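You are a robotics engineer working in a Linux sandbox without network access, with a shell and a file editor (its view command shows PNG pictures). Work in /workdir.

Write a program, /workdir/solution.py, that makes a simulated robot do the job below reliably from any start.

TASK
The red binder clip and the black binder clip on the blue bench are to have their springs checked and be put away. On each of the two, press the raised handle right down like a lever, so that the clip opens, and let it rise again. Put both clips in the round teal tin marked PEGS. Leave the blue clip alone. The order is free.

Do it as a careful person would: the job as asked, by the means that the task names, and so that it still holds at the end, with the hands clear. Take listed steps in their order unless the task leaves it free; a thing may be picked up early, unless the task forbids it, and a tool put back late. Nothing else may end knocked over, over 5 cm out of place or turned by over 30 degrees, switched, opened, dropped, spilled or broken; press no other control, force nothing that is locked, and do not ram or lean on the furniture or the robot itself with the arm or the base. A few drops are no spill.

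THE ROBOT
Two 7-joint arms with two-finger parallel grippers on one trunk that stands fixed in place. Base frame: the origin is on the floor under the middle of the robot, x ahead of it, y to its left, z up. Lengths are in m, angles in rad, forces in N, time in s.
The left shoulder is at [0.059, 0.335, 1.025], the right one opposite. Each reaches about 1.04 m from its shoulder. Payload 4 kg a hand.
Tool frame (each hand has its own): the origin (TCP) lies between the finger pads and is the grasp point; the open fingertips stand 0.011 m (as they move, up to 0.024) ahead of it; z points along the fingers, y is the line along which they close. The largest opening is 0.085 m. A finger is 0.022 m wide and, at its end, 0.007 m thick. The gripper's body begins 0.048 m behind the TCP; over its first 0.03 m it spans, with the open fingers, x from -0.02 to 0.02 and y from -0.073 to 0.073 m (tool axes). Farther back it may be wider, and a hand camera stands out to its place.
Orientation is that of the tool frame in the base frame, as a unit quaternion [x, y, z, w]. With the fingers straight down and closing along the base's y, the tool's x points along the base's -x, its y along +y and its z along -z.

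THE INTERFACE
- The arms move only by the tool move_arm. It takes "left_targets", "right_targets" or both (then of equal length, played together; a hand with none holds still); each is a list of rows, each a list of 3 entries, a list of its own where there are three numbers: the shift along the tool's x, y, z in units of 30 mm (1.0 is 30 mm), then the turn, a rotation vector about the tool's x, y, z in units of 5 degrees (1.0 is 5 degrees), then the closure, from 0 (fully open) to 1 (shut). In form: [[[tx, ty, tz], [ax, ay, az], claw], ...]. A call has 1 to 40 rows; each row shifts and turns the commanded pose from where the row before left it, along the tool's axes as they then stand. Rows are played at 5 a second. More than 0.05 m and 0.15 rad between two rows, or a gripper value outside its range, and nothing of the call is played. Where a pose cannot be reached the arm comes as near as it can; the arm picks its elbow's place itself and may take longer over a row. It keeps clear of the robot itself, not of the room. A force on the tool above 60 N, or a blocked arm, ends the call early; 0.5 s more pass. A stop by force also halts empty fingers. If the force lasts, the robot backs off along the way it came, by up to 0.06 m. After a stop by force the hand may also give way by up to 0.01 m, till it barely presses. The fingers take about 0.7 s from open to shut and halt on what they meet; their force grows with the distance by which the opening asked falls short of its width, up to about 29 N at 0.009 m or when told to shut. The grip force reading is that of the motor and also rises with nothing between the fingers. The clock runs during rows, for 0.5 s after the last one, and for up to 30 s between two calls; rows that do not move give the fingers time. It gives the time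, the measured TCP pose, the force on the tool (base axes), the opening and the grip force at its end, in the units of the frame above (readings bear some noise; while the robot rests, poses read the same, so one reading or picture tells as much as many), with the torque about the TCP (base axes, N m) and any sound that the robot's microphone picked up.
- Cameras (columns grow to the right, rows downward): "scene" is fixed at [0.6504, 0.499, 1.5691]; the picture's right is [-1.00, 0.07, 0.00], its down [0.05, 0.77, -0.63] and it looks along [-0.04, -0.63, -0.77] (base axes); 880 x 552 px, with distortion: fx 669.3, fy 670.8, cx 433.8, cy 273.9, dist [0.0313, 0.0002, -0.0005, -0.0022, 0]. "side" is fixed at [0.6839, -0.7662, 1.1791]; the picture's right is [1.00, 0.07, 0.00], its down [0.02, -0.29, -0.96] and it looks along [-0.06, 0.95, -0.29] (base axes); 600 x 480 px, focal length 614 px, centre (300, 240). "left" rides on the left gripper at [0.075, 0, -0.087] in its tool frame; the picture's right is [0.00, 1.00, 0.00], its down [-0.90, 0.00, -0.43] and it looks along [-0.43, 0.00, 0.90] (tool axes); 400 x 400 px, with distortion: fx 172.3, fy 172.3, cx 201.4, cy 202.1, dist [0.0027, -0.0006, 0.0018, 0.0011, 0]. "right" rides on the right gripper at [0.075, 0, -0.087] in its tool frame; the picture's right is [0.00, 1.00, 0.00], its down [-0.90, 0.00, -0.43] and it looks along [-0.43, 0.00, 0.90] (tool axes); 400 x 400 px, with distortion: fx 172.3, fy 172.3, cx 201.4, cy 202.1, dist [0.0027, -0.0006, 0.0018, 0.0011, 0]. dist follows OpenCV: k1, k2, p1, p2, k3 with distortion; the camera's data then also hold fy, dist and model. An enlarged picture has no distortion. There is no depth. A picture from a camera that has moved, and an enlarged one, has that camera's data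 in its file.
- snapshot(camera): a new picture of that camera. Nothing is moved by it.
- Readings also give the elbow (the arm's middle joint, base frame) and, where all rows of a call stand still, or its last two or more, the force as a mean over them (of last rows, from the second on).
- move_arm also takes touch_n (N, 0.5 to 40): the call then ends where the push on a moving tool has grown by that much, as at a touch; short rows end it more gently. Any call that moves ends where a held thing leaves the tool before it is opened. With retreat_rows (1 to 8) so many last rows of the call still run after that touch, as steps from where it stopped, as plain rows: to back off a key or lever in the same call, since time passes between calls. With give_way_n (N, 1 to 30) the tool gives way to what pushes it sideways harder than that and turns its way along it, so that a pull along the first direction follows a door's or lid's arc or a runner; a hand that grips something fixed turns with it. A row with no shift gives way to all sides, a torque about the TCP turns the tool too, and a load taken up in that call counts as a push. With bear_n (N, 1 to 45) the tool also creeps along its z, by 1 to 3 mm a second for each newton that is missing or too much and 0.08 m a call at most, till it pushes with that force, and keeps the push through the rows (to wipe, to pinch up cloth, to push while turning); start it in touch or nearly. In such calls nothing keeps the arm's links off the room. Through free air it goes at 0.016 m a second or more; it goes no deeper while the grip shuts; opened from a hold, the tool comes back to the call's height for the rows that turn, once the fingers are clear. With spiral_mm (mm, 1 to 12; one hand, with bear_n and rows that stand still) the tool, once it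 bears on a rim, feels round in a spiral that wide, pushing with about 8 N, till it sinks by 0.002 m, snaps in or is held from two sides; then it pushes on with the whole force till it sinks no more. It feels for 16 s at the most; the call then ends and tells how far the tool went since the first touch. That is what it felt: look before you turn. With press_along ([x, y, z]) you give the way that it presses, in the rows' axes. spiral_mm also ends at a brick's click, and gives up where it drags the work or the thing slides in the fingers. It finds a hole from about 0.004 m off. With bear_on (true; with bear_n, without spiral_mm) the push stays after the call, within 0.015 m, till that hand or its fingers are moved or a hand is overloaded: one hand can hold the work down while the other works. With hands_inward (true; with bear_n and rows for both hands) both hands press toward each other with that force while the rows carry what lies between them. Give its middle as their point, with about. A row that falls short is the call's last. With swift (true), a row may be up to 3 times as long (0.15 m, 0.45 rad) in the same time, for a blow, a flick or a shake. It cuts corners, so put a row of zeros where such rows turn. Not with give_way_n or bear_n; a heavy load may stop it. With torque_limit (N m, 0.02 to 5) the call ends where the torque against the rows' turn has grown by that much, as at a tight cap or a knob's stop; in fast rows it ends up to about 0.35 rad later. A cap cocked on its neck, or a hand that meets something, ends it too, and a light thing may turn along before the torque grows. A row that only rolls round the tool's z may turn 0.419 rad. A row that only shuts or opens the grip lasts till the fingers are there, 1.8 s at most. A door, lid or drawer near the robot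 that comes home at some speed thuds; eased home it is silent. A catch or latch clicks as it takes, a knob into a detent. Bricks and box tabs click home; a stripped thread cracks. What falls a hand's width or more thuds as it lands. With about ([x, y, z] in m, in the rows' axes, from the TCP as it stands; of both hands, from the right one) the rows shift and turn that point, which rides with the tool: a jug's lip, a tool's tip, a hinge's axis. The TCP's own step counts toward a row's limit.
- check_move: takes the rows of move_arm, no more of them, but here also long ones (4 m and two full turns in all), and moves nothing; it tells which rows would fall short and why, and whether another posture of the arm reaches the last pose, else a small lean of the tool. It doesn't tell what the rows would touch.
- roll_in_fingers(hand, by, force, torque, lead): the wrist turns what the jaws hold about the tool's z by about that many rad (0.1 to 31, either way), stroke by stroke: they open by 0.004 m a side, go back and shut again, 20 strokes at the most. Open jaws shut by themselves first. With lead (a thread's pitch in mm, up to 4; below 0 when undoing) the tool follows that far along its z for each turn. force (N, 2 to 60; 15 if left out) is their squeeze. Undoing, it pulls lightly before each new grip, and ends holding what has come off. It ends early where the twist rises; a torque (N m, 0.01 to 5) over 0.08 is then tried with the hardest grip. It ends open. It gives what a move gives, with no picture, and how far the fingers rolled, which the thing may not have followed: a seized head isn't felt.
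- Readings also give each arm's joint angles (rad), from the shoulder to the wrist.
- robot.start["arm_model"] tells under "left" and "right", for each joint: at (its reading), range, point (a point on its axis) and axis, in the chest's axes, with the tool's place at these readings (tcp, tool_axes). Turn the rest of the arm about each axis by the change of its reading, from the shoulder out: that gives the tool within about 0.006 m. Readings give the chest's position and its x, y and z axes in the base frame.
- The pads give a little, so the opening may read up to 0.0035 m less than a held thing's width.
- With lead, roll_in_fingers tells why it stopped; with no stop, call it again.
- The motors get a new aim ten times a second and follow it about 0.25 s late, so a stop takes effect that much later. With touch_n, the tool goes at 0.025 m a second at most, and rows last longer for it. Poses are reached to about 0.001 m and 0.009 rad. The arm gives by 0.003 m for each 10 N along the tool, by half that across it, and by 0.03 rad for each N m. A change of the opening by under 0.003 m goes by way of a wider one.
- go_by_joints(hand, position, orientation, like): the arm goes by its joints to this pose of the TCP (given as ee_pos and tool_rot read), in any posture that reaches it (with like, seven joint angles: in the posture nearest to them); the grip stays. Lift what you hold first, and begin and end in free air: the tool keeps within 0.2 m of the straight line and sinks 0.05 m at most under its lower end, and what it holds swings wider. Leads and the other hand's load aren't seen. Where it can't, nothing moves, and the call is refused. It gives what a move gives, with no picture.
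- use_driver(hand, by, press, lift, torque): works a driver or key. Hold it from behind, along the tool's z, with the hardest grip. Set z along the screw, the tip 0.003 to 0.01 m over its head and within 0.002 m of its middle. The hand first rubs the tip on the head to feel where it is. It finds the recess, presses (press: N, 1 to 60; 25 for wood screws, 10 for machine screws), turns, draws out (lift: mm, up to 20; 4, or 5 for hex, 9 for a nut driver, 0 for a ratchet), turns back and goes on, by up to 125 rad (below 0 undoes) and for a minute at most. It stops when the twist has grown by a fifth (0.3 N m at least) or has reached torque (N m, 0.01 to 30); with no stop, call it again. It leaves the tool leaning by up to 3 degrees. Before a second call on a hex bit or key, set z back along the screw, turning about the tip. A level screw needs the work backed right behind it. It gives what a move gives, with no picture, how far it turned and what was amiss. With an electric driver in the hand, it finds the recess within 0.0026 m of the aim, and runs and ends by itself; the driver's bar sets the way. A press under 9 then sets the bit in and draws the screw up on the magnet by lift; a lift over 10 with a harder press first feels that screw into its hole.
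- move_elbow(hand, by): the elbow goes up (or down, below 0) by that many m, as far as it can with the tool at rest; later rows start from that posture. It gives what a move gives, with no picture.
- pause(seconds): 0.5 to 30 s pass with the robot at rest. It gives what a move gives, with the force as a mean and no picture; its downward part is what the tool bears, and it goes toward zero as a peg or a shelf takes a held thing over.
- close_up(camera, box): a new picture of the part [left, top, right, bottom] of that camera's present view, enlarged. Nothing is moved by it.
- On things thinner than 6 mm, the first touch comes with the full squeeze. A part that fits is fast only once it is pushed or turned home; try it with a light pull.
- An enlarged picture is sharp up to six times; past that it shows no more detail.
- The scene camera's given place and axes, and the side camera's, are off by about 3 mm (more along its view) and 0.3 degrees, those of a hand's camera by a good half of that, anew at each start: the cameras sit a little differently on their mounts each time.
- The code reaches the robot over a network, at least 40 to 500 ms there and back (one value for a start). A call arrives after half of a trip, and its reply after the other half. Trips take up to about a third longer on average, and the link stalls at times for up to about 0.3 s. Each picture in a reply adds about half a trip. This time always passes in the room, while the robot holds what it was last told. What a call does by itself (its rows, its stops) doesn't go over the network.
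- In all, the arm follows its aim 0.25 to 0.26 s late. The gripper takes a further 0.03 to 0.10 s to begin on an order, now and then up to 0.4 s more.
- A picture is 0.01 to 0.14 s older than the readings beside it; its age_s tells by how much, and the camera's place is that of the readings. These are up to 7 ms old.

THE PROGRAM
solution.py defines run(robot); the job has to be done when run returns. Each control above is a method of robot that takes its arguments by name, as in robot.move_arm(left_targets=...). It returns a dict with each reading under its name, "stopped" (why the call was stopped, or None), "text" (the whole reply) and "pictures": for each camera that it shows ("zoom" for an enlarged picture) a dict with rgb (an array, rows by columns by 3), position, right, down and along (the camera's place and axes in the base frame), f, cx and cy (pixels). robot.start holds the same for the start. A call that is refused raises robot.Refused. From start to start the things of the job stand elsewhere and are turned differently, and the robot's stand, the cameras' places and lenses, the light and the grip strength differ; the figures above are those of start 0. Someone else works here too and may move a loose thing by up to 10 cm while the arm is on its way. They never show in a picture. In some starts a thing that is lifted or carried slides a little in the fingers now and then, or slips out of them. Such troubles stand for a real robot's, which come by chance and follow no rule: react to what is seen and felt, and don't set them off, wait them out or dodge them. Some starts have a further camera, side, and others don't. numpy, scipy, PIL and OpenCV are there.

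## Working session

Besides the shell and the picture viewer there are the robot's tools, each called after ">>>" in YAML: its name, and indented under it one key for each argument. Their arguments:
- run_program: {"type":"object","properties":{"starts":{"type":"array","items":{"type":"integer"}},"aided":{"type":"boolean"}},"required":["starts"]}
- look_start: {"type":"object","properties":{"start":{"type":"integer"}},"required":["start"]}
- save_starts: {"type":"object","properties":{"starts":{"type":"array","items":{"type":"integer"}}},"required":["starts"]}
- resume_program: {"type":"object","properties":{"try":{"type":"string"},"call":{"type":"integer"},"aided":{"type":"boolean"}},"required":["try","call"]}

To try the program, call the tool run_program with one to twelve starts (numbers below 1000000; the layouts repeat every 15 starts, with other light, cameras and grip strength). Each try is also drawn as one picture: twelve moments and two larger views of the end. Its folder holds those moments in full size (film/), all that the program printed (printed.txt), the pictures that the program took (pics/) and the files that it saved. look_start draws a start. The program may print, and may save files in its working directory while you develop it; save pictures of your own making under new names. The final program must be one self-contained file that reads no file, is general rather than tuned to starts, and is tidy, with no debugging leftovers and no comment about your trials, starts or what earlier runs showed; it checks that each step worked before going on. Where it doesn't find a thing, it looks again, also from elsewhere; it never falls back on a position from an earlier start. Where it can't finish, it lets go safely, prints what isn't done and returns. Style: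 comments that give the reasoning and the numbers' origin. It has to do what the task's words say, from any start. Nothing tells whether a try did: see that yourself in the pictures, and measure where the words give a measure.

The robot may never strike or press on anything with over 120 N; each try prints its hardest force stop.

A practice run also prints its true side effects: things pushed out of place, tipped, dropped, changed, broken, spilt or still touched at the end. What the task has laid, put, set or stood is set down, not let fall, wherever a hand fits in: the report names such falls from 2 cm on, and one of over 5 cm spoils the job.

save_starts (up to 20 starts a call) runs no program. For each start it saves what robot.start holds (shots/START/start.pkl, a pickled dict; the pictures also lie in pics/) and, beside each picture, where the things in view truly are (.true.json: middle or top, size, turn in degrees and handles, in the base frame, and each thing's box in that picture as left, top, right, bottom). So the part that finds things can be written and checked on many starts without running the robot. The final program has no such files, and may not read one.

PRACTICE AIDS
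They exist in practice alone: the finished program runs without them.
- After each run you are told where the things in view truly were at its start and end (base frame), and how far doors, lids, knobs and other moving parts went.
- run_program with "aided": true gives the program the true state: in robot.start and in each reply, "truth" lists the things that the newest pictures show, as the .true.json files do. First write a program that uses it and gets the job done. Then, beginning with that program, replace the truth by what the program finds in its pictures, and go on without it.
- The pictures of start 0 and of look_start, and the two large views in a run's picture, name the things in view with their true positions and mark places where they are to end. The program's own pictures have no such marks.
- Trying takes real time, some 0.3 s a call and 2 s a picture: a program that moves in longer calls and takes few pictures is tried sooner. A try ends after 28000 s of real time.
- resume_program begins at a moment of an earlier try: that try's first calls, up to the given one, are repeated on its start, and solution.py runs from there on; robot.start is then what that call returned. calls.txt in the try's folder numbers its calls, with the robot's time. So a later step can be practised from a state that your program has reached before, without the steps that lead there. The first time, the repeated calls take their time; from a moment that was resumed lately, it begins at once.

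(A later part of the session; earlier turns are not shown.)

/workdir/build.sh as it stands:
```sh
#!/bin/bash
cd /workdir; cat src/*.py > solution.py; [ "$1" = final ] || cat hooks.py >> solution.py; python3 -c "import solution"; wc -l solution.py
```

```bash
cd /workdir; cat src/g_job.py
```

```text
# ------------------------------------------------------------------- the job

CLIP_SCORE = 0.52         # clips fit with 0.56 or more, other things with under 0.5
TIN_SCORE = 0.45          # the tin fits with 0.6 or more, other things with under 0.36
# Camera stations 0.24 m over the bench, for the right hand and mirrored for the left:
# x, y, twist and outward lean. Their varied turns let the cameras' mounts be fitted.
STATIONS = ((0.60, -0.10, 120, 5), (0.58, -0.30, 60, 0), (0.57, -0.08, 0, 3), (0.68, -0.07, 0, 8),
            (0.68, -0.30, 0, 5), (0.79, -0.28, 0, 18), (0.79, -0.10, 0, 25), (0.72, -0.18, -50, 10))


class Retry(Exception):
    """A step did not work out; the hand is empty and the job goes on from a fresh look."""


class Hand:
    def __init__(self, robot, side):
        self.robot, self.side, self.reading = robot, side, robot.start
        self.opening, self.mirror = WIDEST, 1 if side == "right" else -1
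        self.picture = robot.start["pictures"][side]
        self.camera = np.linalg.inv(self.pose) @ View(side, self.picture, np.zeros(6)).given
        self.rest = pose(tool_rotation(0, (0, 0)), [0.5, -0.3 * self.mirror, 1.03])

    def __getitem__(self, name):
        return self.reading[f"{self.side}_{name}"]

    @property
    def pose(self):
        return pose(Rotation.from_quat(self["tool_rot"]).as_matrix(), self["ee_pos"])

    @property
    def holds(self):
        """Whether the fingers are kept apart by something as wide as a clip."""
        return self.opening + 0.002 < self["gripper_width"] < 0.03 and self["gripper_width"] > 0.01

    def rows(self, poses):
        rows = []
        for A, B in zip([self.pose] + list(poses), poses):
            step = np.linalg.inv(A) @ B
            rows.append([(step[:3, 3] / 0.03).tolist(), (turn_vector(step[:3, :3]) / (5 * DEG)).tolist(),
                         1 - self.opening / WIDEST])
        return rows

    def play(self, rows, **options):
        self.reading = self.robot.move_arm(**{f"{self.side}_targets": rows}, **options)
        return not self.reading["stopped"]

    def along(self, corners, step):
        ends = [self.pose] + list(corners)
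        return [T for A, B in zip(ends, ends[1:]) if max(apart(A, B)) > 1e-4 for T in path(self.side, A, B, step)]

    def go(self, corners, step=0.035, **options):
        """Through the corners; False where something stopped the hand."""
        poses = self.along(corners, step)
        return all(self.play(self.rows(poses[k:k + 40]), **options) for k in range(0, len(poses), 40))

    def settle(self, T):
        """Long moves end up to 5 mm off; a short one takes that out."""
        distance, angle = apart(self.pose, T)
        if distance > 0.0012 or angle > 0.015:
            self.go([T])

    def can_go(self, corners):
        return "would fall short" not in self.robot.check_move(
            **{f"{self.side}_targets": self.rows(self.along(corners, 0.035)[::3][:39] + [corners[-1]])})["text"]

    def fingers(self, opening):
        if opening != self.opening:
            self.opening = opening
            self.play(self.rows([self.pose] * 3))

    def unfold(self):
        """To the first station by the joints: from the folded start the shoulder may else swing round."""
        R = tool_rotation(120 * DEG * self.mirror, (0, 0))
        self.reading = self.robot.go_by_joints(
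            hand=self.side, position=[0.56, -0.17 * self.mirror, 1.05],
            orientation=Rotation.from_matrix(R).as_quat().tolist(), like=[0.3, 0.55, 0, 1.2, 0, 1.35, 1.8])


class Job:
    def __init__(self, robot):
        self.robot = robot
        self.hands = {side: Hand(robot, side) for side in SHOULDER}
        self.mounts = {camera: np.zeros(6) for camera in ("left", "right", "scene")}
        self.room = None
        self.checked = set()
        self.stowed = {}          # colour: where it was let go, from the tin's middle
        self.reach_in = None      # tin_poses of both arms, while the tin stays where it is

    # Looking

    def snapshot(self, camera):
        return View(camera, self.robot.snapshot(camera=camera)["pictures"][camera], self.mounts[camera])

    def close_up(self, hand, xy, half=0.055):
        """An enlarged view of a spot from where the hand is, or None if it is out of the picture."""
        view, spot = View(hand.side, hand.picture, self.mounts[hand.side]), np.append(xy, self.room.level + 0.01)
        view.given = hand.pose @ hand.camera
        middle, size = view.project(spot)[0], max(half * view.focal[0] / view.rays(spot)[2], 33)
        box = np.rint(np.concatenate([middle - size, middle + size])).astype(int)
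        box = np.clip(box, 0, np.tile(view.size, 2))
        if min(box[2:] - box[:2]) < 1.3 * size:
            return None
        picture = self.robot.close_up(camera=hand.side, box=box.tolist())["pictures"]["zoom"]
        return View(hand.side, picture, self.mounts[hand.side])

    def see_clip(self, hand, xy):
        """(colour, clip) of a clip within 0.02 m of xy, or (None, None)."""
        view = self.close_up(hand, xy)
        if view is not None:
            score, clip = fit_clip([view], xy, self.room.level)
            if score > CLIP_SCORE:
                return clip_colour([view], clip_pose(*clip, self.room.level)), clip
        return None, None

    def survey(self):
        """Looks the whole bench over with both hands, and finds the tin and the clips anew."""
        views = []
        for hand in self.hands.values():
            if self.room is None:
                hand.unfold()
                hand.go([hand.rest])
            else:
                self.park(hand)
        views.append(self.snapshot("scene"))
        for hand in self.hands.values():
            hand.fingers(STRADDLE)
            for x, y, twist, tilt in STATIONS[::-1]:
                place = np.array([x, y * hand.mirror, 1.0])
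                lean = tilt * DEG * heading(bearing(hand.side, place))
                hand.go([pose(tool_rotation(twist * DEG * hand.mirror, lean), place)])
                views.append(self.snapshot(hand.side))
            hand.go([hand.rest])
        level = calibrate(views, self.mounts, BENCH_GUESS) if self.room is None else self.room.level
        tin, score = find_tin(views, level)
        if score < TIN_SCORE:
            raise Retry("the tin is not to be seen")
        self.room, self.reach_in = Room(views, level, tin, {}), None
        tried = []
        for colour in ("red", "black", "blue"):
            # The blue clip is only looked for so as to keep clear of it.
            for xy in clip_spots(views, level, colour)[0][:4 if colour == "blue" else 8]:
                if colour in self.room.clips or colour in self.stowed:
                    break
                if np.linalg.norm(xy - tin) > TIN_RADIUS and all(np.linalg.norm(xy - t) > 0.02 for t in tried):
                    tried.append(xy)
                    self.inspect(xy)
        self.room.forget_clips()

    def inspect(self, xy, tries=1):
        """Looks at a spot from above, and notes the clip that is there."""
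        for option in viewpoints(self.room, xy)[:3 * tries:3]:
            colour, clip = self.see_clip(self.travel(option.side, option.pose), xy)
            if colour:
                self.room.clips[colour] = clip
                return

    def watch_tin(self, hand=None):
        """Whether the tin has been moved; it is then taken where it now is."""
        views = [self.snapshot("scene")] + ([self.snapshot(hand.side)] if hand else [])
        tin, score = find_tin(views, self.room.level, self.room.tin - 0.13, self.room.tin + 0.13)
        if score > TIN_SCORE and np.linalg.norm(tin - self.room.tin) > 0.005:
            self.room.tin, self.reach_in = tin, None
            return True
        return False

    # Moving

    def park(self, hand):
        if apart(hand.pose, hand.rest)[0] > 0.02:
            self.move(hand, hand.rest)

    def move(self, hand, T, held=None):
        balls = hand_balls(max(hand.opening, 0.025))
        corners = route(self.room, hand.side, hand.pose, T, balls if held is None else np.vstack([balls, clip_balls(held)]))
        if corners is None:
            raise Retry("no free way")
        if not hand.go(corners, 0.035 if held is None else 0.02) or apart(hand.pose, T)[0] > 0.015:
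            raise Retry("the hand was held up on its way")

    def travel(self, side, T, held=None):
        """Takes that hand to T, with the other one out of the way."""
        for other in self.hands.values():
            if other.side != side:
                self.park(other)
        self.move(self.hands[side], T, held)
        return self.hands[side]

    def approach(self, colour, option):
        """Hovers before the pose and looks once more, since the clip may have been moved.
        Returns the hand and the pose fitted to where the clip is."""
        before = self.room.clips[colour]
        hand = self.travel(option.side, backed(option.pose, HOVER))
        seen, clip = self.see_clip(hand, before.xy)
        if seen != colour:
            del self.room.clips[colour]
            raise Retry(f"the {colour} clip is not where it was")
        self.room.clips[colour] = clip
        if clip.rest != before.rest or np.linalg.norm(clip.xy - before.xy) > 0.006 or abs(wrap(clip.yaw - before.yaw)) > 0.15:
            raise Retry(f"the {colour} clip has shifted")
        return hand, placed(clip, self.room.level) @ np.linalg.inv(placed(before, self.room.level)) @ option.pose

    def lower(self, hand, T, way=None):
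        """In to T, the last part slowly and ready to stop at a touch. Returns how far short it ended."""
        way = T[:3, 2] if way is None else way
        near = shifted(T, -0.028 * way)
        hand.go([near], 0.015)
        hand.settle(near)
        hand.go([T], 0.003, touch_n=3)
        return (T[:3, 3] - hand.pose[:3, 3]) @ way

    # The steps

    def pick(self, colour, option):
        """Grips and lifts the clip. Returns the hand and the clip's pose in it."""
        hand, T = self.approach(colour, option)
        clip = self.room.clips[colour]
        if self.lower(hand, T) < 0.004:
            # The handles give from 10 N on, so they get no more; the body is firm.
            hand.fingers(0.019 if clip.rest == "standing" else 0.0)
        if not hand.holds:
            hand.fingers(STRADDLE)
            hand.go([backed(T, HOVER)], 0.015)
            raise Retry(f"the grip on the {colour} clip missed")
        held = in_hand(hand.pose, clip, self.room.level)
        del self.room.clips[colour]
        hand.go([backed(T, 0.02)], 0.008)
        return hand, held

    def carry(self, colour, hand, T, held):
        if hand.holds:
            self.travel(hand.side, T, held)
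        if not hand.holds:
            raise Retry(f"the {colour} clip slipped")

    def to_tin(self):
        if self.reach_in is None:
            self.reach_in = {side: tin_poses(self.room, side) for side in SHOULDER}
        return costs_to_tin(self.room, self.reach_in, self.stowed.values())

    def lay(self, colour):
        """Takes the clip to a free spot and lays it on its face."""
        clip, choices = self.room.clips[colour], {}
        for grip in grip_options(self.room, colour, clip, stretch=STRETCH + 0.005):
            held = in_hand(grip.pose, clip, self.room.level)
            choices.setdefault((grip.side, *np.round(held[:3, 0], 1)), (grip, held))
        plan = choices and plan_laying(self.room, colour, clip, list(choices.values())[:8], self.to_tin())
        if not plan:
            del self.room.clips[colour]
            raise Retry(f"there is no way to lay the {colour} clip")
        hand, held = self.pick(colour, plan[0][0])
        self.set_down(colour, hand, held, clip.rest, plan[2])

    def set_down(self, colour, hand, held, rest, lying):
        T = placed(lying, self.room.level) @ release(held, rest)
        self.carry(colour, hand, shifted(T, 0.028 * UP), held)
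        self.lower(hand, T, -UP)
        hand.fingers(LET_GO)
        hand.go(way_out(hand.pose, lying.yaw, rest), 0.006)
        hand.fingers(STRADDLE)
        self.room.clips[colour] = lying
        self.look_again(colour, hand)

    def look_again(self, colour, hand):
        xy = self.room.clips[colour].xy
        seen, clip = self.see_clip(hand, xy)
        if seen == colour:
            self.room.clips[colour] = clip
        else:
            guess = self.room.clips[colour]
            self.inspect(xy, 2)
            if self.room.clips[colour] is guess:
                del self.room.clips[colour]
                raise Retry(f"the {colour} clip is not where it was")

    def press(self, colour, option):
        """Presses the raised handle down to its stop and lets it rise."""
        hand, T = self.approach(colour, option)
        hand.fingers(0.0)
        near = shifted(T, 0.006 * UP)
        hand.go([shifted(T, 0.025 * UP)], 0.015)
        hand.go([near], 0.003, touch_n=3)
        hand.settle(near)

        def bear(force):
            hand.play(hand.rows([hand.pose] * 10), bear_n=force, bear_on=True,
                      press_along=(-UP @ hand.pose[:3, :3]).tolist())
            return hand.pose[2, 3]

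        # The spring starts to give at 10 N, and at about 24 N the handle's end is 10 mm down, at its stop.
        top = bottom = bear(5)
        at_stop = False
        for force in (26, 32, 38, 44):
            before, bottom = bottom, bear(force)
            if before - bottom < 0.0006 or top - bottom > 0.015:
                at_stop = 0.0088 < top - bottom < 0.015
                break
        back = bear(5)
        hand.go([shifted(hand.pose, 0.015 * UP)], 0.003)
        hand.go([backed(T, HOVER)], 0.015)
        hand.fingers(STRADDLE)
        self.look_again(colour, hand)
        if not at_stop or abs(top - T[2, 3]) > 0.006:
            raise Retry(f"the {colour} clip's handle did not go right down")
        self.checked.add(colour)

    def stow(self, colour, option):
        """Takes the lying clip to the tin and sets it down inside."""
        hand, held = self.pick(colour, option)
        for _ in range(4):
            self.to_tin()
            options = tin_options(self.room, colour, hand.side, self.reach_in[hand.side], held, self.stowed.values())
            if not options:
                break
            T = options[0].pose
            self.carry(colour, hand, backed(T, HOVER), held)
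            if self.watch_tin(hand):
                continue
            self.lower(hand, T)
            offset = apply(hand.pose @ held, CORE)[:2] - self.room.tin
            hand.fingers(LET_GO)
            hand.go([backed(hand.pose, HOVER)], 0.008)
            hand.fingers(STRADDLE)
            self.stowed[colour] = offset
            return
        raise Retry("the tin is out of this hand's reach")

    def step(self, colour):
        """Does the next thing that this clip needs."""
        if self.room is None or colour not in self.room.clips:
            return self.survey()
        self.watch_tin()
        clip, options = self.room.clips[colour], []
        if clip.rest == "lying":
            options = (grip_options(self.room, colour, clip, self.to_tin()) if colour in self.checked
                       else press_options(self.room, colour, clip))
        if not options:
            return self.lay(colour)
        return (self.stow if colour in self.checked else self.press)(colour, options[0])

    def do(self):
        for colour in ("black", "red"):
            for _ in range(8):
                if colour not in self.stowed:
                    try:
                        self.step(colour)
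                    except Retry as trouble:
                        print(trouble)
        for option in viewpoints(self.room, self.room.tin)[:1]:
            self.close_up(self.travel(option.side, option.pose), self.room.tin, 0.09)
        for hand in self.hands.values():
            self.park(hand)


def run(robot):
    Job(robot).do()
```

```bash
cd /workdir; ./build.sh
```

```text
1232 solution.py
```

>>> run_program:
  starts: [16]
  aided: true

```text
start 16: the program crashed; ended at 0 s after 0 calls; force stops 0; side effects: none; picture: runs/011_start16/film.png
truly, at the start (base frame, m): red binder clip handle middle [0.653, 0.127, 0.772], turned to -0.0 degrees (shut 0.0, open 32.0); black binder clip handle middle [0.67, -0.202, 0.772], turned to -0.0 degrees (shut 0.0, open 32.0); binder clip middle [0.643, 0.124, 0.772], turned 100.0 degrees; peg tin middle [0.914, 0.055, 0.786], turned -164.0 degrees; binder clip middle [0.662, -0.195, 0.772], turned 42.0 degrees; lid middle [0.79, 0.192, 0.923], turned -115.0 degrees; nozzle cap middle [0.765, 0.25, 0.898], turned -112.0 degrees; black fabric weight middle [0.612, 0.29, 0.766], turned -85.0 degrees; pin tin lid middle [0.726, 0.319, 0.867], turned to -0.0 degrees (shut 0.0, open 120.0); ribbon roll middle [0.662, 0.228, 0.774], turned -90.0 degrees; lining roll middle [0.585, 0.487, 0.895], turned 50.0 degrees; glue nozzle middle [0.765, 0.25, 0.886], turned -112.0 degrees; blue binder clip handle middle [0.594, -0.051, 0.772], turned to -0.0 degrees (shut 0.0, open 32.0); binder clip middle [0.604, -0.051, 0.772], turned -90.0 degrees
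truly, at the end (base frame, m): red binder clip handle middle [0.653, 0.127, 0.772], turned to -0.0 degrees (shut 0.0, open 32.0); black binder clip handle middle [0.67, -0.202, 0.772], turned to -0.0 degrees (shut 0.0, open 32.0); binder clip middle [0.643, 0.124, 0.772], turned 100.0 degrees; peg tin middle [0.914, 0.055, 0.786], turned -164.0 degrees; binder clip middle [0.662, -0.195, 0.772], turned 42.0 degrees; lid middle [0.79, 0.192, 0.923], turned -115.0 degrees; nozzle cap middle [0.765, 0.25, 0.898], turned -112.0 degrees; black fabric weight middle [0.612, 0.29, 0.766], turned -85.0 degrees; pin tin lid middle [0.726, 0.319, 0.867], turned to -0.0 degrees (shut 0.0, open 120.0); ribbon roll middle [0.662, 0.228, 0.774], turned -90.0 degrees; lining roll middle [0.585, 0.487, 0.895], turned 50.0 degrees; glue nozzle middle [0.765, 0.25, 0.886], turned -112.0 degrees; blue binder clip handle middle [0.594, -0.051, 0.772], turned to -0.0 degrees (shut 0.0, open 32.0); binder clip middle [0.604, -0.051, 0.772], turned -90.0 degrees
truly, parts that move: red binder clip handle turns from 0 (shut) to 32 (open) degrees: -0 at the start, -0 to -0 on the way, -0 at the end; black binder clip handle turns from 0 (shut) to 32 (open) degrees: -0 at the start, -0 to -0 on the way, -0 at the end; pin tin lid turns from 0 (shut) to 120 (open) degrees: -0 at the start, -0 to -0 on the way, -0 at the end; blue binder clip handle turns from 0 (shut) to 32 (open) degrees: -0 at the start, -0 to -0 on the way, -0 at the end
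Traceback (most recent call last):
  File "solution.py", line 1231, in run
    try: _run(_Robot(robot))
         ~~~~^^^^^^^^^^^^^^^
  File "solution.py", line 1178, in run
    Job(robot).do()
    ~~~~~~~~~~~~~^^
  File "solution.py", line 1168, in do
    self.step(colour)
    ~~~~~~~~~^^^^^^^^
  File "solution.py", line 1153, in step
    return self.survey()
           ~~~~~~~~~~~^^
  File "solution.py", line 1200, in g
    if enter: _log('>>',name,_short(list(a[skip:])))
              ~~~~^^^^^^^^^^^^^^^^^^^^^^^^^^^^^^^^^^
  File "solution.py", line 1184, in _log
    with open('log.txt','a') as f: print(*a,file=f)
                                   ~~~~~^^^^^^^^^^^
TypeError: print() got an unexpected keyword argument 'file'

During handling of the above exception, another exception occurred:

Traceback (most recent call last):
  File "solution.py", line 1232, in run
    except Exception: _log(_tb.format_exc()); raise
                      ~~~~^^^^^^^^^^^^^^^^^^
  File "solution.py", line 1184, in _log
    with open('log.txt','a') as f: print(*a,file=f)
                                   ~~~~~^^^^^^^^^^^
TypeError: print() got an unexpected keyword argument 'file'
```

```bash
cd /workdir; sed -i "s/    with open('log.txt','a') as f: print(\*a,file=f)/    with open('log.txt','a') as f: f.write(' '.join(map(str,a))+'\\\\n')/" hooks.py; sed -n 4,7p hooks.py; ./build.sh
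```

```text
import time as _time, pickle as _pickle, traceback as _tb
def _log(*a):
    with open('log.txt','a') as f: f.write(' '.join(map(str,a))+'\n')
def _short(x):
1232 solution.py
```

>>> run_program:
  starts: [16]
  aided: true

```text
start 16: the program ran to its end; ended at 274 s after 144 calls; force stops 0; side effects: none; picture: runs/012_start16/film.png
truly, at the start (base frame, m): red binder clip handle middle [0.653, 0.127, 0.772], turned to -0.0 degrees (shut 0.0, open 32.0); black binder clip handle middle [0.67, -0.202, 0.772], turned to -0.0 degrees (shut 0.0, open 32.0); binder clip middle [0.643, 0.124, 0.772], turned 100.0 degrees; peg tin middle [0.914, 0.055, 0.786], turned -164.0 degrees; binder clip middle [0.662, -0.195, 0.772], turned 42.0 degrees; lid middle [0.79, 0.192, 0.923], turned -115.0 degrees; nozzle cap middle [0.765, 0.25, 0.898], turned -112.0 degrees; black fabric weight middle [0.612, 0.29, 0.766], turned -85.0 degrees; pin tin lid middle [0.726, 0.319, 0.867], turned to -0.0 degrees (shut 0.0, open 120.0); ribbon roll middle [0.662, 0.228, 0.774], turned -90.0 degrees; lining roll middle [0.585, 0.487, 0.895], turned 50.0 degrees; glue nozzle middle [0.765, 0.25, 0.886], turned -112.0 degrees; blue binder clip handle middle [0.594, -0.051, 0.772], turned to -0.0 degrees (shut 0.0, open 32.0); binder clip middle [0.604, -0.051, 0.772], turned -90.0 degrees
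truly, at the end (base frame, m): red binder clip handle middle [0.903, 0.057, 0.778], turned to -0.0 degrees (shut 0.0, open 32.0); black binder clip handle middle [0.943, 0.047, 0.778], turned to -0.0 degrees (shut 0.0, open 32.0); binder clip middle [0.905, 0.056, 0.768], turned 155.0 degrees; peg tin middle [0.914, 0.055, 0.786], turned -164.0 degrees; binder clip middle [0.946, 0.046, 0.768], turned 161.0 degrees; lining roll middle [0.585, 0.487, 0.895], turned 50.0 degrees; pin tin lid middle [0.726, 0.319, 0.867], turned to -0.0 degrees (shut 0.0, open 120.0); lining roll middle [0.562, 0.553, 0.915], turned -20.0 degrees; black fabric weight middle [0.612, 0.29, 0.766], turned -85.0 degrees; nozzle cap middle [0.765, 0.25, 0.898], turned -112.0 degrees; glue nozzle middle [0.765, 0.25, 0.886], turned -112.0 degrees; ribbon roll middle [0.662, 0.228, 0.774], turned -90.0 degrees; pin tin middle [0.73, 0.318, 0.814], turned -105.0 degrees; lid middle [0.79, 0.192, 0.923], turned -115.0 degrees; spare glue bottle middle [0.765, 0.25, 0.818], turned -112.0 degrees; stiffener bottle middle [0.79, 0.192, 0.844], turned -115.0 degrees
truly, parts that move: red binder clip handle turns from 0 (shut) to 32 (open) degrees: -0 at the start, -0 to 32 on the way, -0 at the end; black binder clip handle turns from 0 (shut) to 32 (open) degrees: -0 at the start, -0 to 32 on the way, -0 at the end; pin tin lid turns from 0 (shut) to 120 (open) degrees: -0 at the start, -0 to -0 on the way, -0 at the end; blue binder clip handle turns from 0 (shut) to 32 (open) degrees: -0 at the start, -0 to -0 on the way, -0 at the end
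```

```bash
cd /workdir; cat runs/012_start16/log.txt | cut -c1-220; ls runs/012_start16 runs/012_start16/pics | head -60
```

```text
>> survey ()
   calibrate () = 0.7604 4.3s
   find_tin () = ([0.914 0.056] 0.8458329) 1.3s
     #43 zoom  red b ax[0.0, 0.0, -1.0] now-0.0 black ax[0.0, 0.0, -1.0] now-0.0 clip[0.643, 0.124, 0.772] y100 t0 clip[0.662, -0.195, 0.772] y42 t0 clip[0.604, -0.051, 0.772] y-90 t0
   fit_clip () = (0.6630 standing(0.6448,0.1311,102)) 0.6s
   clip_colour () = red 0.0s
     #46 zoom  red b ax[0.0, 0.0, -1.0] now-0.0 black ax[0.0, 0.0, -1.0] now-0.0 clip[0.643, 0.124, 0.772] y100 t0 clip[0.662, -0.195, 0.772] y42 t0 clip[0.604, -0.051, 0.772] y-90 t0
   fit_clip () = (0.7226 standing(0.6690,-0.1936,42)) 0.6s
   clip_colour () = black 0.0s
     #48 zoom  red b ax[0.0, 0.0, -1.0] now-0.0 black ax[0.0, 0.0, -1.0] now-0.0 clip[0.643, 0.124, 0.772] y100 t0 clip[0.662, -0.195, 0.772] y42 t0 clip[0.604, -0.051, 0.772] y-90 t0
   fit_clip () = (0.6712 standing(0.5987,-0.0569,-91)) 0.7s
   clip_colour () = blue 0.0s
   find_tin () = ([0.916 0.056] 0.70421916) 0.1s
   watch_tin () = False 0.1s
>> lay (black)
   plan_laying () = ((opt(1.0 right [0.6519 -0.2090 0.7922 tw42 ln0,0]) [0.0160 0.0000 0.0193 tw-0 ln0,0]) [0.6506 -0.1696 0.7959 tw94 ln40,-10] lying(0.6600,-0.1500,90)) 0.7s
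>> pick (black opt(1.0 right [0.6519 -0.2090 0.7922 tw42 ln0,0]))
     #50 r 7 [0.6523 -0.2076 0.8602 tw42 ln-0,0] w38.0 F1  
     #51 zoom  red b ax[0.0, 0.0, -1.0] now-0.0 black ax[0.0, 0.0, -1.0] now-0.0 clip[0.643, 0.124, 0.772] y100 t0 clip[0.662, -0.195, 0.772] y42 t0 clip[0.604, -0.051, 0.772] y-90 t0
   fit_clip () = (0.7080 standing(0.6693,-0.1933,42)) 0.7s
   clip_colour () = black 0.0s
     #52 r 3 [0.6520 -0.2083 0.8214 tw42 ln-0,-0] w38.0 F1  
     #53 r 1 [0.6521 -0.2088 0.8200 tw42 ln-0,0] w38.0 F1  
     #54 r 10 [0.6519 -0.2089 0.7911 tw42 ln-0,-0] w38.0 F2 {'touch_n': 3} 
   lower (right [0.6521 -0.2087 0.7922 tw42 ln0,0]) = -0.0011 0.0s
     #55 r 3 [0.6519 -0.2086 0.7916 tw42 ln-0,-0] w23.1 F1  
     #56 r 3 [0.6517 -0.2089 0.8123 tw42 ln-0,0] w23.1 F1  
>> set_down (black right [0.0162 0.0002 0.0186 tw0 ln-0,0] standing lying(0.6600,-0.1500,90))
     #57 r 14 [0.6511 -0.1692 0.8240 tw94 ln40,-10] w23.1 F1  
     #58 r 1 [0.6512 -0.1700 0.8247 tw94 ln41,-10] w23.1 F1  
     #59 r 10 [0.6513 -0.1699 0.7960 tw94 ln40,-10] w23.1 F1 {'touch_n': 3} 
   lower (right [0.6508 -0.1698 0.7959 tw94 ln40,-10] [-0. -0. -1.]) = 0.0001 0.0s
     #60 r 3 [0.6512 -0.1700 0.7959 tw94 ln40,-10] w34.3 F1  
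     #61 r 15 [0.6508 -0.2006 0.8503 tw94 ln40,-10] w34.3 F1  
     #62 r 3 [0.6508 -0.2009 0.8503 tw94 ln40,-10] w38.2 F0  
     #63 zoom  red b ax[0.0, 0.0, -1.0] now-0.0 black ax[1.0, -0.08, 0.0] now-0.0 clip[0.643, 0.124, 0.772] y100 t0 clip[0.66, -0.157, 0.764] y85 t90 clip[0.604, -0.051, 0.772] y-90 t0
   fit_clip () = (0.7334 lying(0.6606,-0.1504,85)) 0.6s
   clip_colour () = black 0.0s
   find_tin () = ([0.916 0.056] 0.6999536) 0.1s
   watch_tin () = False 0.1s
>> press (black opt(0.1 right [0.6587 -0.1721 0.8072 tw-5 ln0,4]))
     #65 r 21 [0.6579 -0.1763 0.8771 tw-5 ln1,4] w38.2 F1  
     #66 zoom  red b ax[0.0, 0.0, -1.0] now-0.0 black ax[1.0, -0.08, 0.0] now-0.0 clip[0.643, 0.124, 0.772] y100 t0 clip[0.66, -0.157, 0.764] y85 t90 clip[0.604, -0.051, 0.772] y-90 t0
   fit_clip () = (0.7263 lying(0.6593,-0.1499,85)) 0.6s
   clip_colour () = black 0.0s
     #67 r 3 [0.6580 -0.1765 0.8770 tw-5 ln1,4] w0.1 F1  
     #68 r 4 [0.6574 -0.1718 0.8312 tw-5 ln-0,4] w0.1 F1  
     #69 r 7 [0.6566 -0.1712 0.8135 tw-5 ln0,4] w0.1 F0 {'touch_n': 3} 
     #70 r 10 [0.6576 -0.1713 0.8088 tw-5 ln1,4] w0.1 F4 {'bear_n': 5} 
     #71 r 10 [0.6599 -0.1732 0.7985 tw-5 ln1,5] w0.1 F26 {'bear_n': 26}  heard: thud
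     #72 r 10 [0.6602 -0.1730 0.7983 tw-5 ln1,5] w0.1 F34 {'bear_n': 32} 
     #73 r 10 [0.6592 -0.1705 0.8086 tw-5 ln1,5] w0.1 F6 {'bear_n': 5} 
     #74 r 6 [0.6575 -0.1713 0.8195 tw-5 ln0,4] w0.1 F1  
     #75 r 4 [0.6568 -0.1764 0.8776 tw-5 ln0,4] w0.1 F2  
     #76 r 3 [0.6569 -0.1763 0.8778 tw-5 ln0,4] w38.1 F0  
     #77 zoom  red b ax[0.0, 0.0, -1.0] now-0.0 black ax[1.0, -0.08, 0.0] now-0.0 clip[0.643, 0.124, 0.772] y100 t0 clip[0.661, -0.156, 0.764] y86 t90 clip[0.604, -0.051, 0.772] y-90 t0
   fit_clip () = (0.7261 lying(0.6596,-0.1487,86)) 0.7s
   clip_colour () = black 0.0s
   find_tin () = ([0.916 0.056] 0.6861221) 0.1s
   watch_tin () = False 0.1s
>> stow (black opt(1.3 left [0.6602 -0.1407 0.7876 tw-94 ln-1,-20]))
>> pick (black opt(1.3 left [0.6602 -0.1407 0.7876 tw-94 ln-1,-20]))
     #80 l 17 [0.6621 -0.1164 0.8533 tw-94 ln-2,-20] w38.6 F1  
     #81 zoom  red b ax[0.0, 0.0, -1.0] now-0.0 black ax[1.0, -0.08, 0.0] now-0.0 clip[0.643, 0.124, 0.772] y100 t0 clip[0.661, -0.156, 0.764] y86 t90 clip[0.604, -0.051, 0.772] y-90 t0
   fit_clip () = (0.7071 lying(0.6616,-0.1475,85)) 0.6s
   clip_colour () = black 0.0s
     #82 l 3 [0.6634 -0.1310 0.8142 tw-95 ln-2,-20] w38.6 F1  
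     #83 l 10 [0.6619 -0.1391 0.7864 tw-94 ln-1,-20] w38.6 F1 {'touch_n': 3} 
   lower (left [0.6622 -0.1395 0.7876 tw-95 ln-2,-20]) = -0.0010 0.0s
     #84 l 3 [0.6621 -0.1390 0.7869 tw-94 ln-2,-20] w24.6 F1  
     #85 l 3 [0.6641 -0.1319 0.8060 tw-95 ln-2,-20] w24.6 F0  
     #86 l 22 [0.8833 0.0662 0.8559 tw-18 ln35,-11] w24.6 F1  
   find_tin () = ([0.914 0.056] 0.6556917) 0.1s
   watch_tin (left) = False 0.1s
     #89 l 3 [0.9077 0.0574 0.8231 tw-18 ln34,-11] w24.6 F0  
     #90 l 10 [0.9249 0.0522 0.7988 tw-18 ln34,-11] w24.6 F1 {'touch_n': 3} 
   lower (left [0.9237 0.0528 0.7995 tw-18 ln34,-11]) = -0.0013 0.0s
     #91 l 3 [0.9248 0.0526 0.8000 tw-18 ln34,-11] w34.3 F1  
     #92 l 9 [0.8856 0.0649 0.8555 tw-18 ln34,-11] w34.3 F0  
     #93 l 3 [0.8855 0.0650 0.8554 tw-18 ln34,-11] w38.2 F1  
   find_tin () = ([0.916 0.056] 0.5677245) 0.1s
   watch_tin () = False 0.1s
>> lay (red)
   plan_laying () = ((opt(0.2 left [0.6494 0.1085 0.7922 tw-78 ln0,0]) [-0.0160 0.0000 0.0193 tw180 ln0,0]) [0.6466 0.0983 0.7959 tw-56 ln40,11] lying(0.6450,0.1200,120)) 0.1s
>> pick (red opt(0.2 left [0.6494 0.1085 0.7922 tw-78 ln0,0]))
     #95 l 17 [0.6499 0.1091 0.8631 tw-79 ln0,-0] w38.2 F1  
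     #96 zoom  red b ax[0.0, 0.0, -1.0] now-0.0 black ax[0.32, 0.95, 0.0] now-0.0 clip[0.643, 0.124, 0.772] y100 t0 clip[0.945, 0.046, 0.768] y161 t90 clip[0.604, -0.051, 0.772] y-90 t0
   fit_clip () = (0.6280 standing(0.6464,0.1329,97)) 0.7s
   clip_colour () = red 0.0s
     #97 l 3 [0.6478 0.1090 0.8212 tw-83 ln-0,-0] w38.2 F1  
     #98 l 1 [0.6503 0.1103 0.8200 tw-83 ln-0,0] w38.2 F0  
     #99 l 10 [0.6491 0.1110 0.7911 tw-83 ln-0,-0] w38.2 F1 {'touch_n': 3} 
   lower (left [0.6493 0.1101 0.7922 tw-83 ln0,0]) = -0.0011 0.0s
     #100 l 3 [0.6488 0.1107 0.7918 tw-83 ln-0,-0] w22.8 F1  
     #101 l 3 [0.6487 0.1100 0.8123 tw-83 ln-0,0] w22.8 F0  
>> set_down (red left [-0.0155 -0.0004 0.0188 tw-180 ln0,0] standing lying(0.6450,0.1200,120))
     #102 l 10 [0.6462 0.0992 0.8238 tw-56 ln40,11] w22.8 F1  
     #103 l 1 [0.6468 0.0982 0.8237 tw-56 ln40,11] w22.8 F1  
     #104 l 10 [0.6467 0.0997 0.7960 tw-56 ln40,11] w22.8 F1 {'touch_n': 3} 
   lower (left [0.6464 0.0987 0.7959 tw-56 ln40,11] [-0. -0. -1.]) = 0.0001 0.0s
     #105 l 3 [0.6472 0.0994 0.7964 tw-56 ln40,11] w34.1 F1  
     #106 l 15 [0.6614 0.0725 0.8506 tw-56 ln40,11] w34.1 F1  
     #107 l 3 [0.6614 0.0725 0.8505 tw-56 ln40,11] w37.7 F1  
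     #108 zoom  red b ax[0.85, 0.53, 0.0] now-0.0 black ax[0.32, 0.95, 0.0] now-0.0 clip[0.65, 0.108, 0.764] y122 t90 clip[0.945, 0.046, 0.768] y161 t90 clip[0.604, -0.051, 0.772] y-90 t0
   fit_clip () = (0.3770 standing(0.6357,0.1242,-54)) 0.6s
     #110 zoom  red b ax[0.85, 0.53, 0.0] now-0.0 black ax[0.32, 0.95, 0.0] now-0.0 clip[0.65, 0.108, 0.764] y122 t90 clip[0.945, 0.046, 0.768] y161 t90 clip[0.604, -0.051, 0.772] y-90 t0
   fit_clip () = (0.6872 lying(0.6458,0.1144,121)) 0.6s
   clip_colour () = red 0.0s
   find_tin () = ([0.916 0.056] 0.6895013) 0.1s
   watch_tin () = False 0.1s
>> press (red opt(0.2 left [0.6571 0.0958 0.8072 tw31 ln-2,3]))
     #112 l 10 [0.6593 0.0916 0.8767 tw31 ln-2,3] w37.7 F1  
     #113 zoom  red b ax[0.85, 0.53, 0.0] now-0.0 black ax[0.32, 0.95, 0.0] now-0.0 clip[0.65, 0.108, 0.764] y122 t90 clip[0.945, 0.046, 0.768] y161 t90 clip[0.604, -0.051, 0.772] y-90 t0
   fit_clip () = (0.6951 lying(0.6457,0.1135,123)) 0.6s
   clip_colour () = red 0.0s
     #114 l 3 [0.6590 0.0913 0.8769 tw31 ln-2,3] w0.2 F1  
     #115 l 3 [0.6578 0.0954 0.8320 tw33 ln-2,3] w0.2 F2  
     #116 l 7 [0.6583 0.0953 0.8133 tw33 ln-2,4] w0.2 F1 {'touch_n': 3} 
     #117 l 10 [0.6586 0.0953 0.8087 tw33 ln-2,4] w0.2 F4 {'bear_n': 5} 
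     #118 l 10 [0.6610 0.0915 0.7985 tw33 ln-2,3] w0.2 F26 {'bear_n': 26}  heard: thud
     #119 l 10 [0.6612 0.0914 0.7984 tw33 ln-1,3] w0.2 F32 {'bear_n': 32} 
     #120 l 10 [0.6593 0.0947 0.8084 tw33 ln-2,4] w0.2 F5 {'bear_n': 5} 
     #121 l 6 [0.6581 0.0952 0.8206 tw33 ln-2,4] w0.2 F1  
     #122 l 4 [0.6603 0.0914 0.8762 tw32 ln-2,4] w0.2 F1  
     #123 l 3 [0.6609 0.0918 0.8769 tw32 ln-2,4] w37.8 F2  
     #124 zoom  red b ax[0.85, 0.53, 0.0] now-0.0 black ax[0.32, 0.95, 0.0] now-0.0 clip[0.65, 0.108, 0.764] y122 t90 clip[0.945, 0.046, 0.768] y161 t90 clip[0.604, -0.051, 0.772] y-90 t0
   fit_clip () = (0.6982 lying(0.6451,0.1137,123)) 0.7s
   clip_colour () = red 0.0s
   find_tin () = ([0.916 0.056] 0.6887944) 0.1s
   watch_tin () = False 0.1s
>> stow (red opt(1.2 left [0.6471 0.1105 0.7872 tw-57 ln-5,8]))
>> pick (red opt(1.2 left [0.6471 0.1105 0.7872 tw-57 ln-5,8]))
     #126 l 14 [0.6538 0.1001 0.8545 tw-57 ln-5,8] w37.8 F1  
     #127 zoom  red b ax[0.85, 0.53, 0.0] now-0.0 black ax[0.32, 0.95, 0.0] now-0.0 clip[0.65, 0.108, 0.764] y122 t90 clip[0.945, 0.046, 0.768] y161 t90 clip[0.604, -0.051, 0.772] y-90 t0
   fit_clip () = (0.6806 lying(0.6453,0.1161,121)) 0.6s
   clip_colour () = red 0.0s
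     #128 l 3 [0.6488 0.1077 0.8153 tw-58 ln-5,8] w37.8 F2  
     #129 l 1 [0.6503 0.1087 0.8148 tw-58 ln-5,9] w37.8 F1  
     #130 l 10 [0.6478 0.1130 0.7871 tw-58 ln-5,8] w37.8 F1 {'touch_n': 3} 
   lower (left [0.6473 0.1128 0.7872 tw-59 ln-5,9]) = -0.0001 0.0s
     #131 l 3 [0.6479 0.1132 0.7882 tw-58 ln-5,8] w25.2 F1  
     #132 l 3 [0.6490 0.1100 0.8064 tw-59 ln-5,9] w25.2 F1  
     #133 l 16 [0.8626 0.0745 0.8696 tw-18 ln28,-9] w25.2 F1  
   find_tin () = ([0.914 0.056] 0.7041749) 0.1s
   watch_tin (left) = False 0.1s
     #136 l 3 [0.8826 0.0653 0.8335 tw-18 ln29,-9] w25.2 F1  
     #137 l 1 [0.8813 0.0667 0.8330 tw-18 ln29,-9] w25.2 F1  
     #138 l 10 [0.8949 0.0614 0.8093 tw-18 ln29,-9] w25.2 F1 {'touch_n': 3} 
   lower (left [0.8952 0.0621 0.8090 tw-18 ln29,-9]) = 0.0003 0.0s
     #139 l 3 [0.8949 0.0617 0.8089 tw-18 ln29,-9] w34.3 F1  
     #140 l 9 [0.8618 0.0730 0.8705 tw-18 ln29,-9] w34.3 F1  
     #141 l 3 [0.8619 0.0729 0.8705 tw-18 ln29,-9] w38.5 F1  
     #143 zoom  red b ax[0.42, 0.91, 0.0] now-0.0 black ax[0.32, 0.95, 0.0] now-0.0 clip[0.905, 0.056, 0.768] y155 t90 clip[0.946, 0.046, 0.768] y161 t90 clip[0.604, -0.051, 0.772] y-90 t0
runs/012_start16:
calls.txt
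film
film.png
log.txt
pics
printed.txt
solution.py

runs/012_start16/pics:
000_left.json
000_left.png
000_right.json
000_right.png
000_scene.json
000_scene.png
000_side.json
000_side.png
007_scene.json
007_scene.png
010_left.json
010_left.png
013_left.json
013_left.png
015_left.json
015_left.png
017_left.json
017_left.png
020_left.json
020_left.png
022_left.json
022_left.png
024_left.json
024_left.png
027_left.json
027_left.png
032_right.json
032_right.png
035_right.json
035_right.png
037_right.json
037_right.png
039_right.json
039_right.png
042_right.json
042_right.png
044_right.json
044_right.png
046_right.json
046_right.png
049_right.json
049_right.png
053_zoom.json
053_zoom.png
057_zoom.json
057_zoom.png
059_zoom.json
059_zoom.png
060_scene.json
060_scene.png
```

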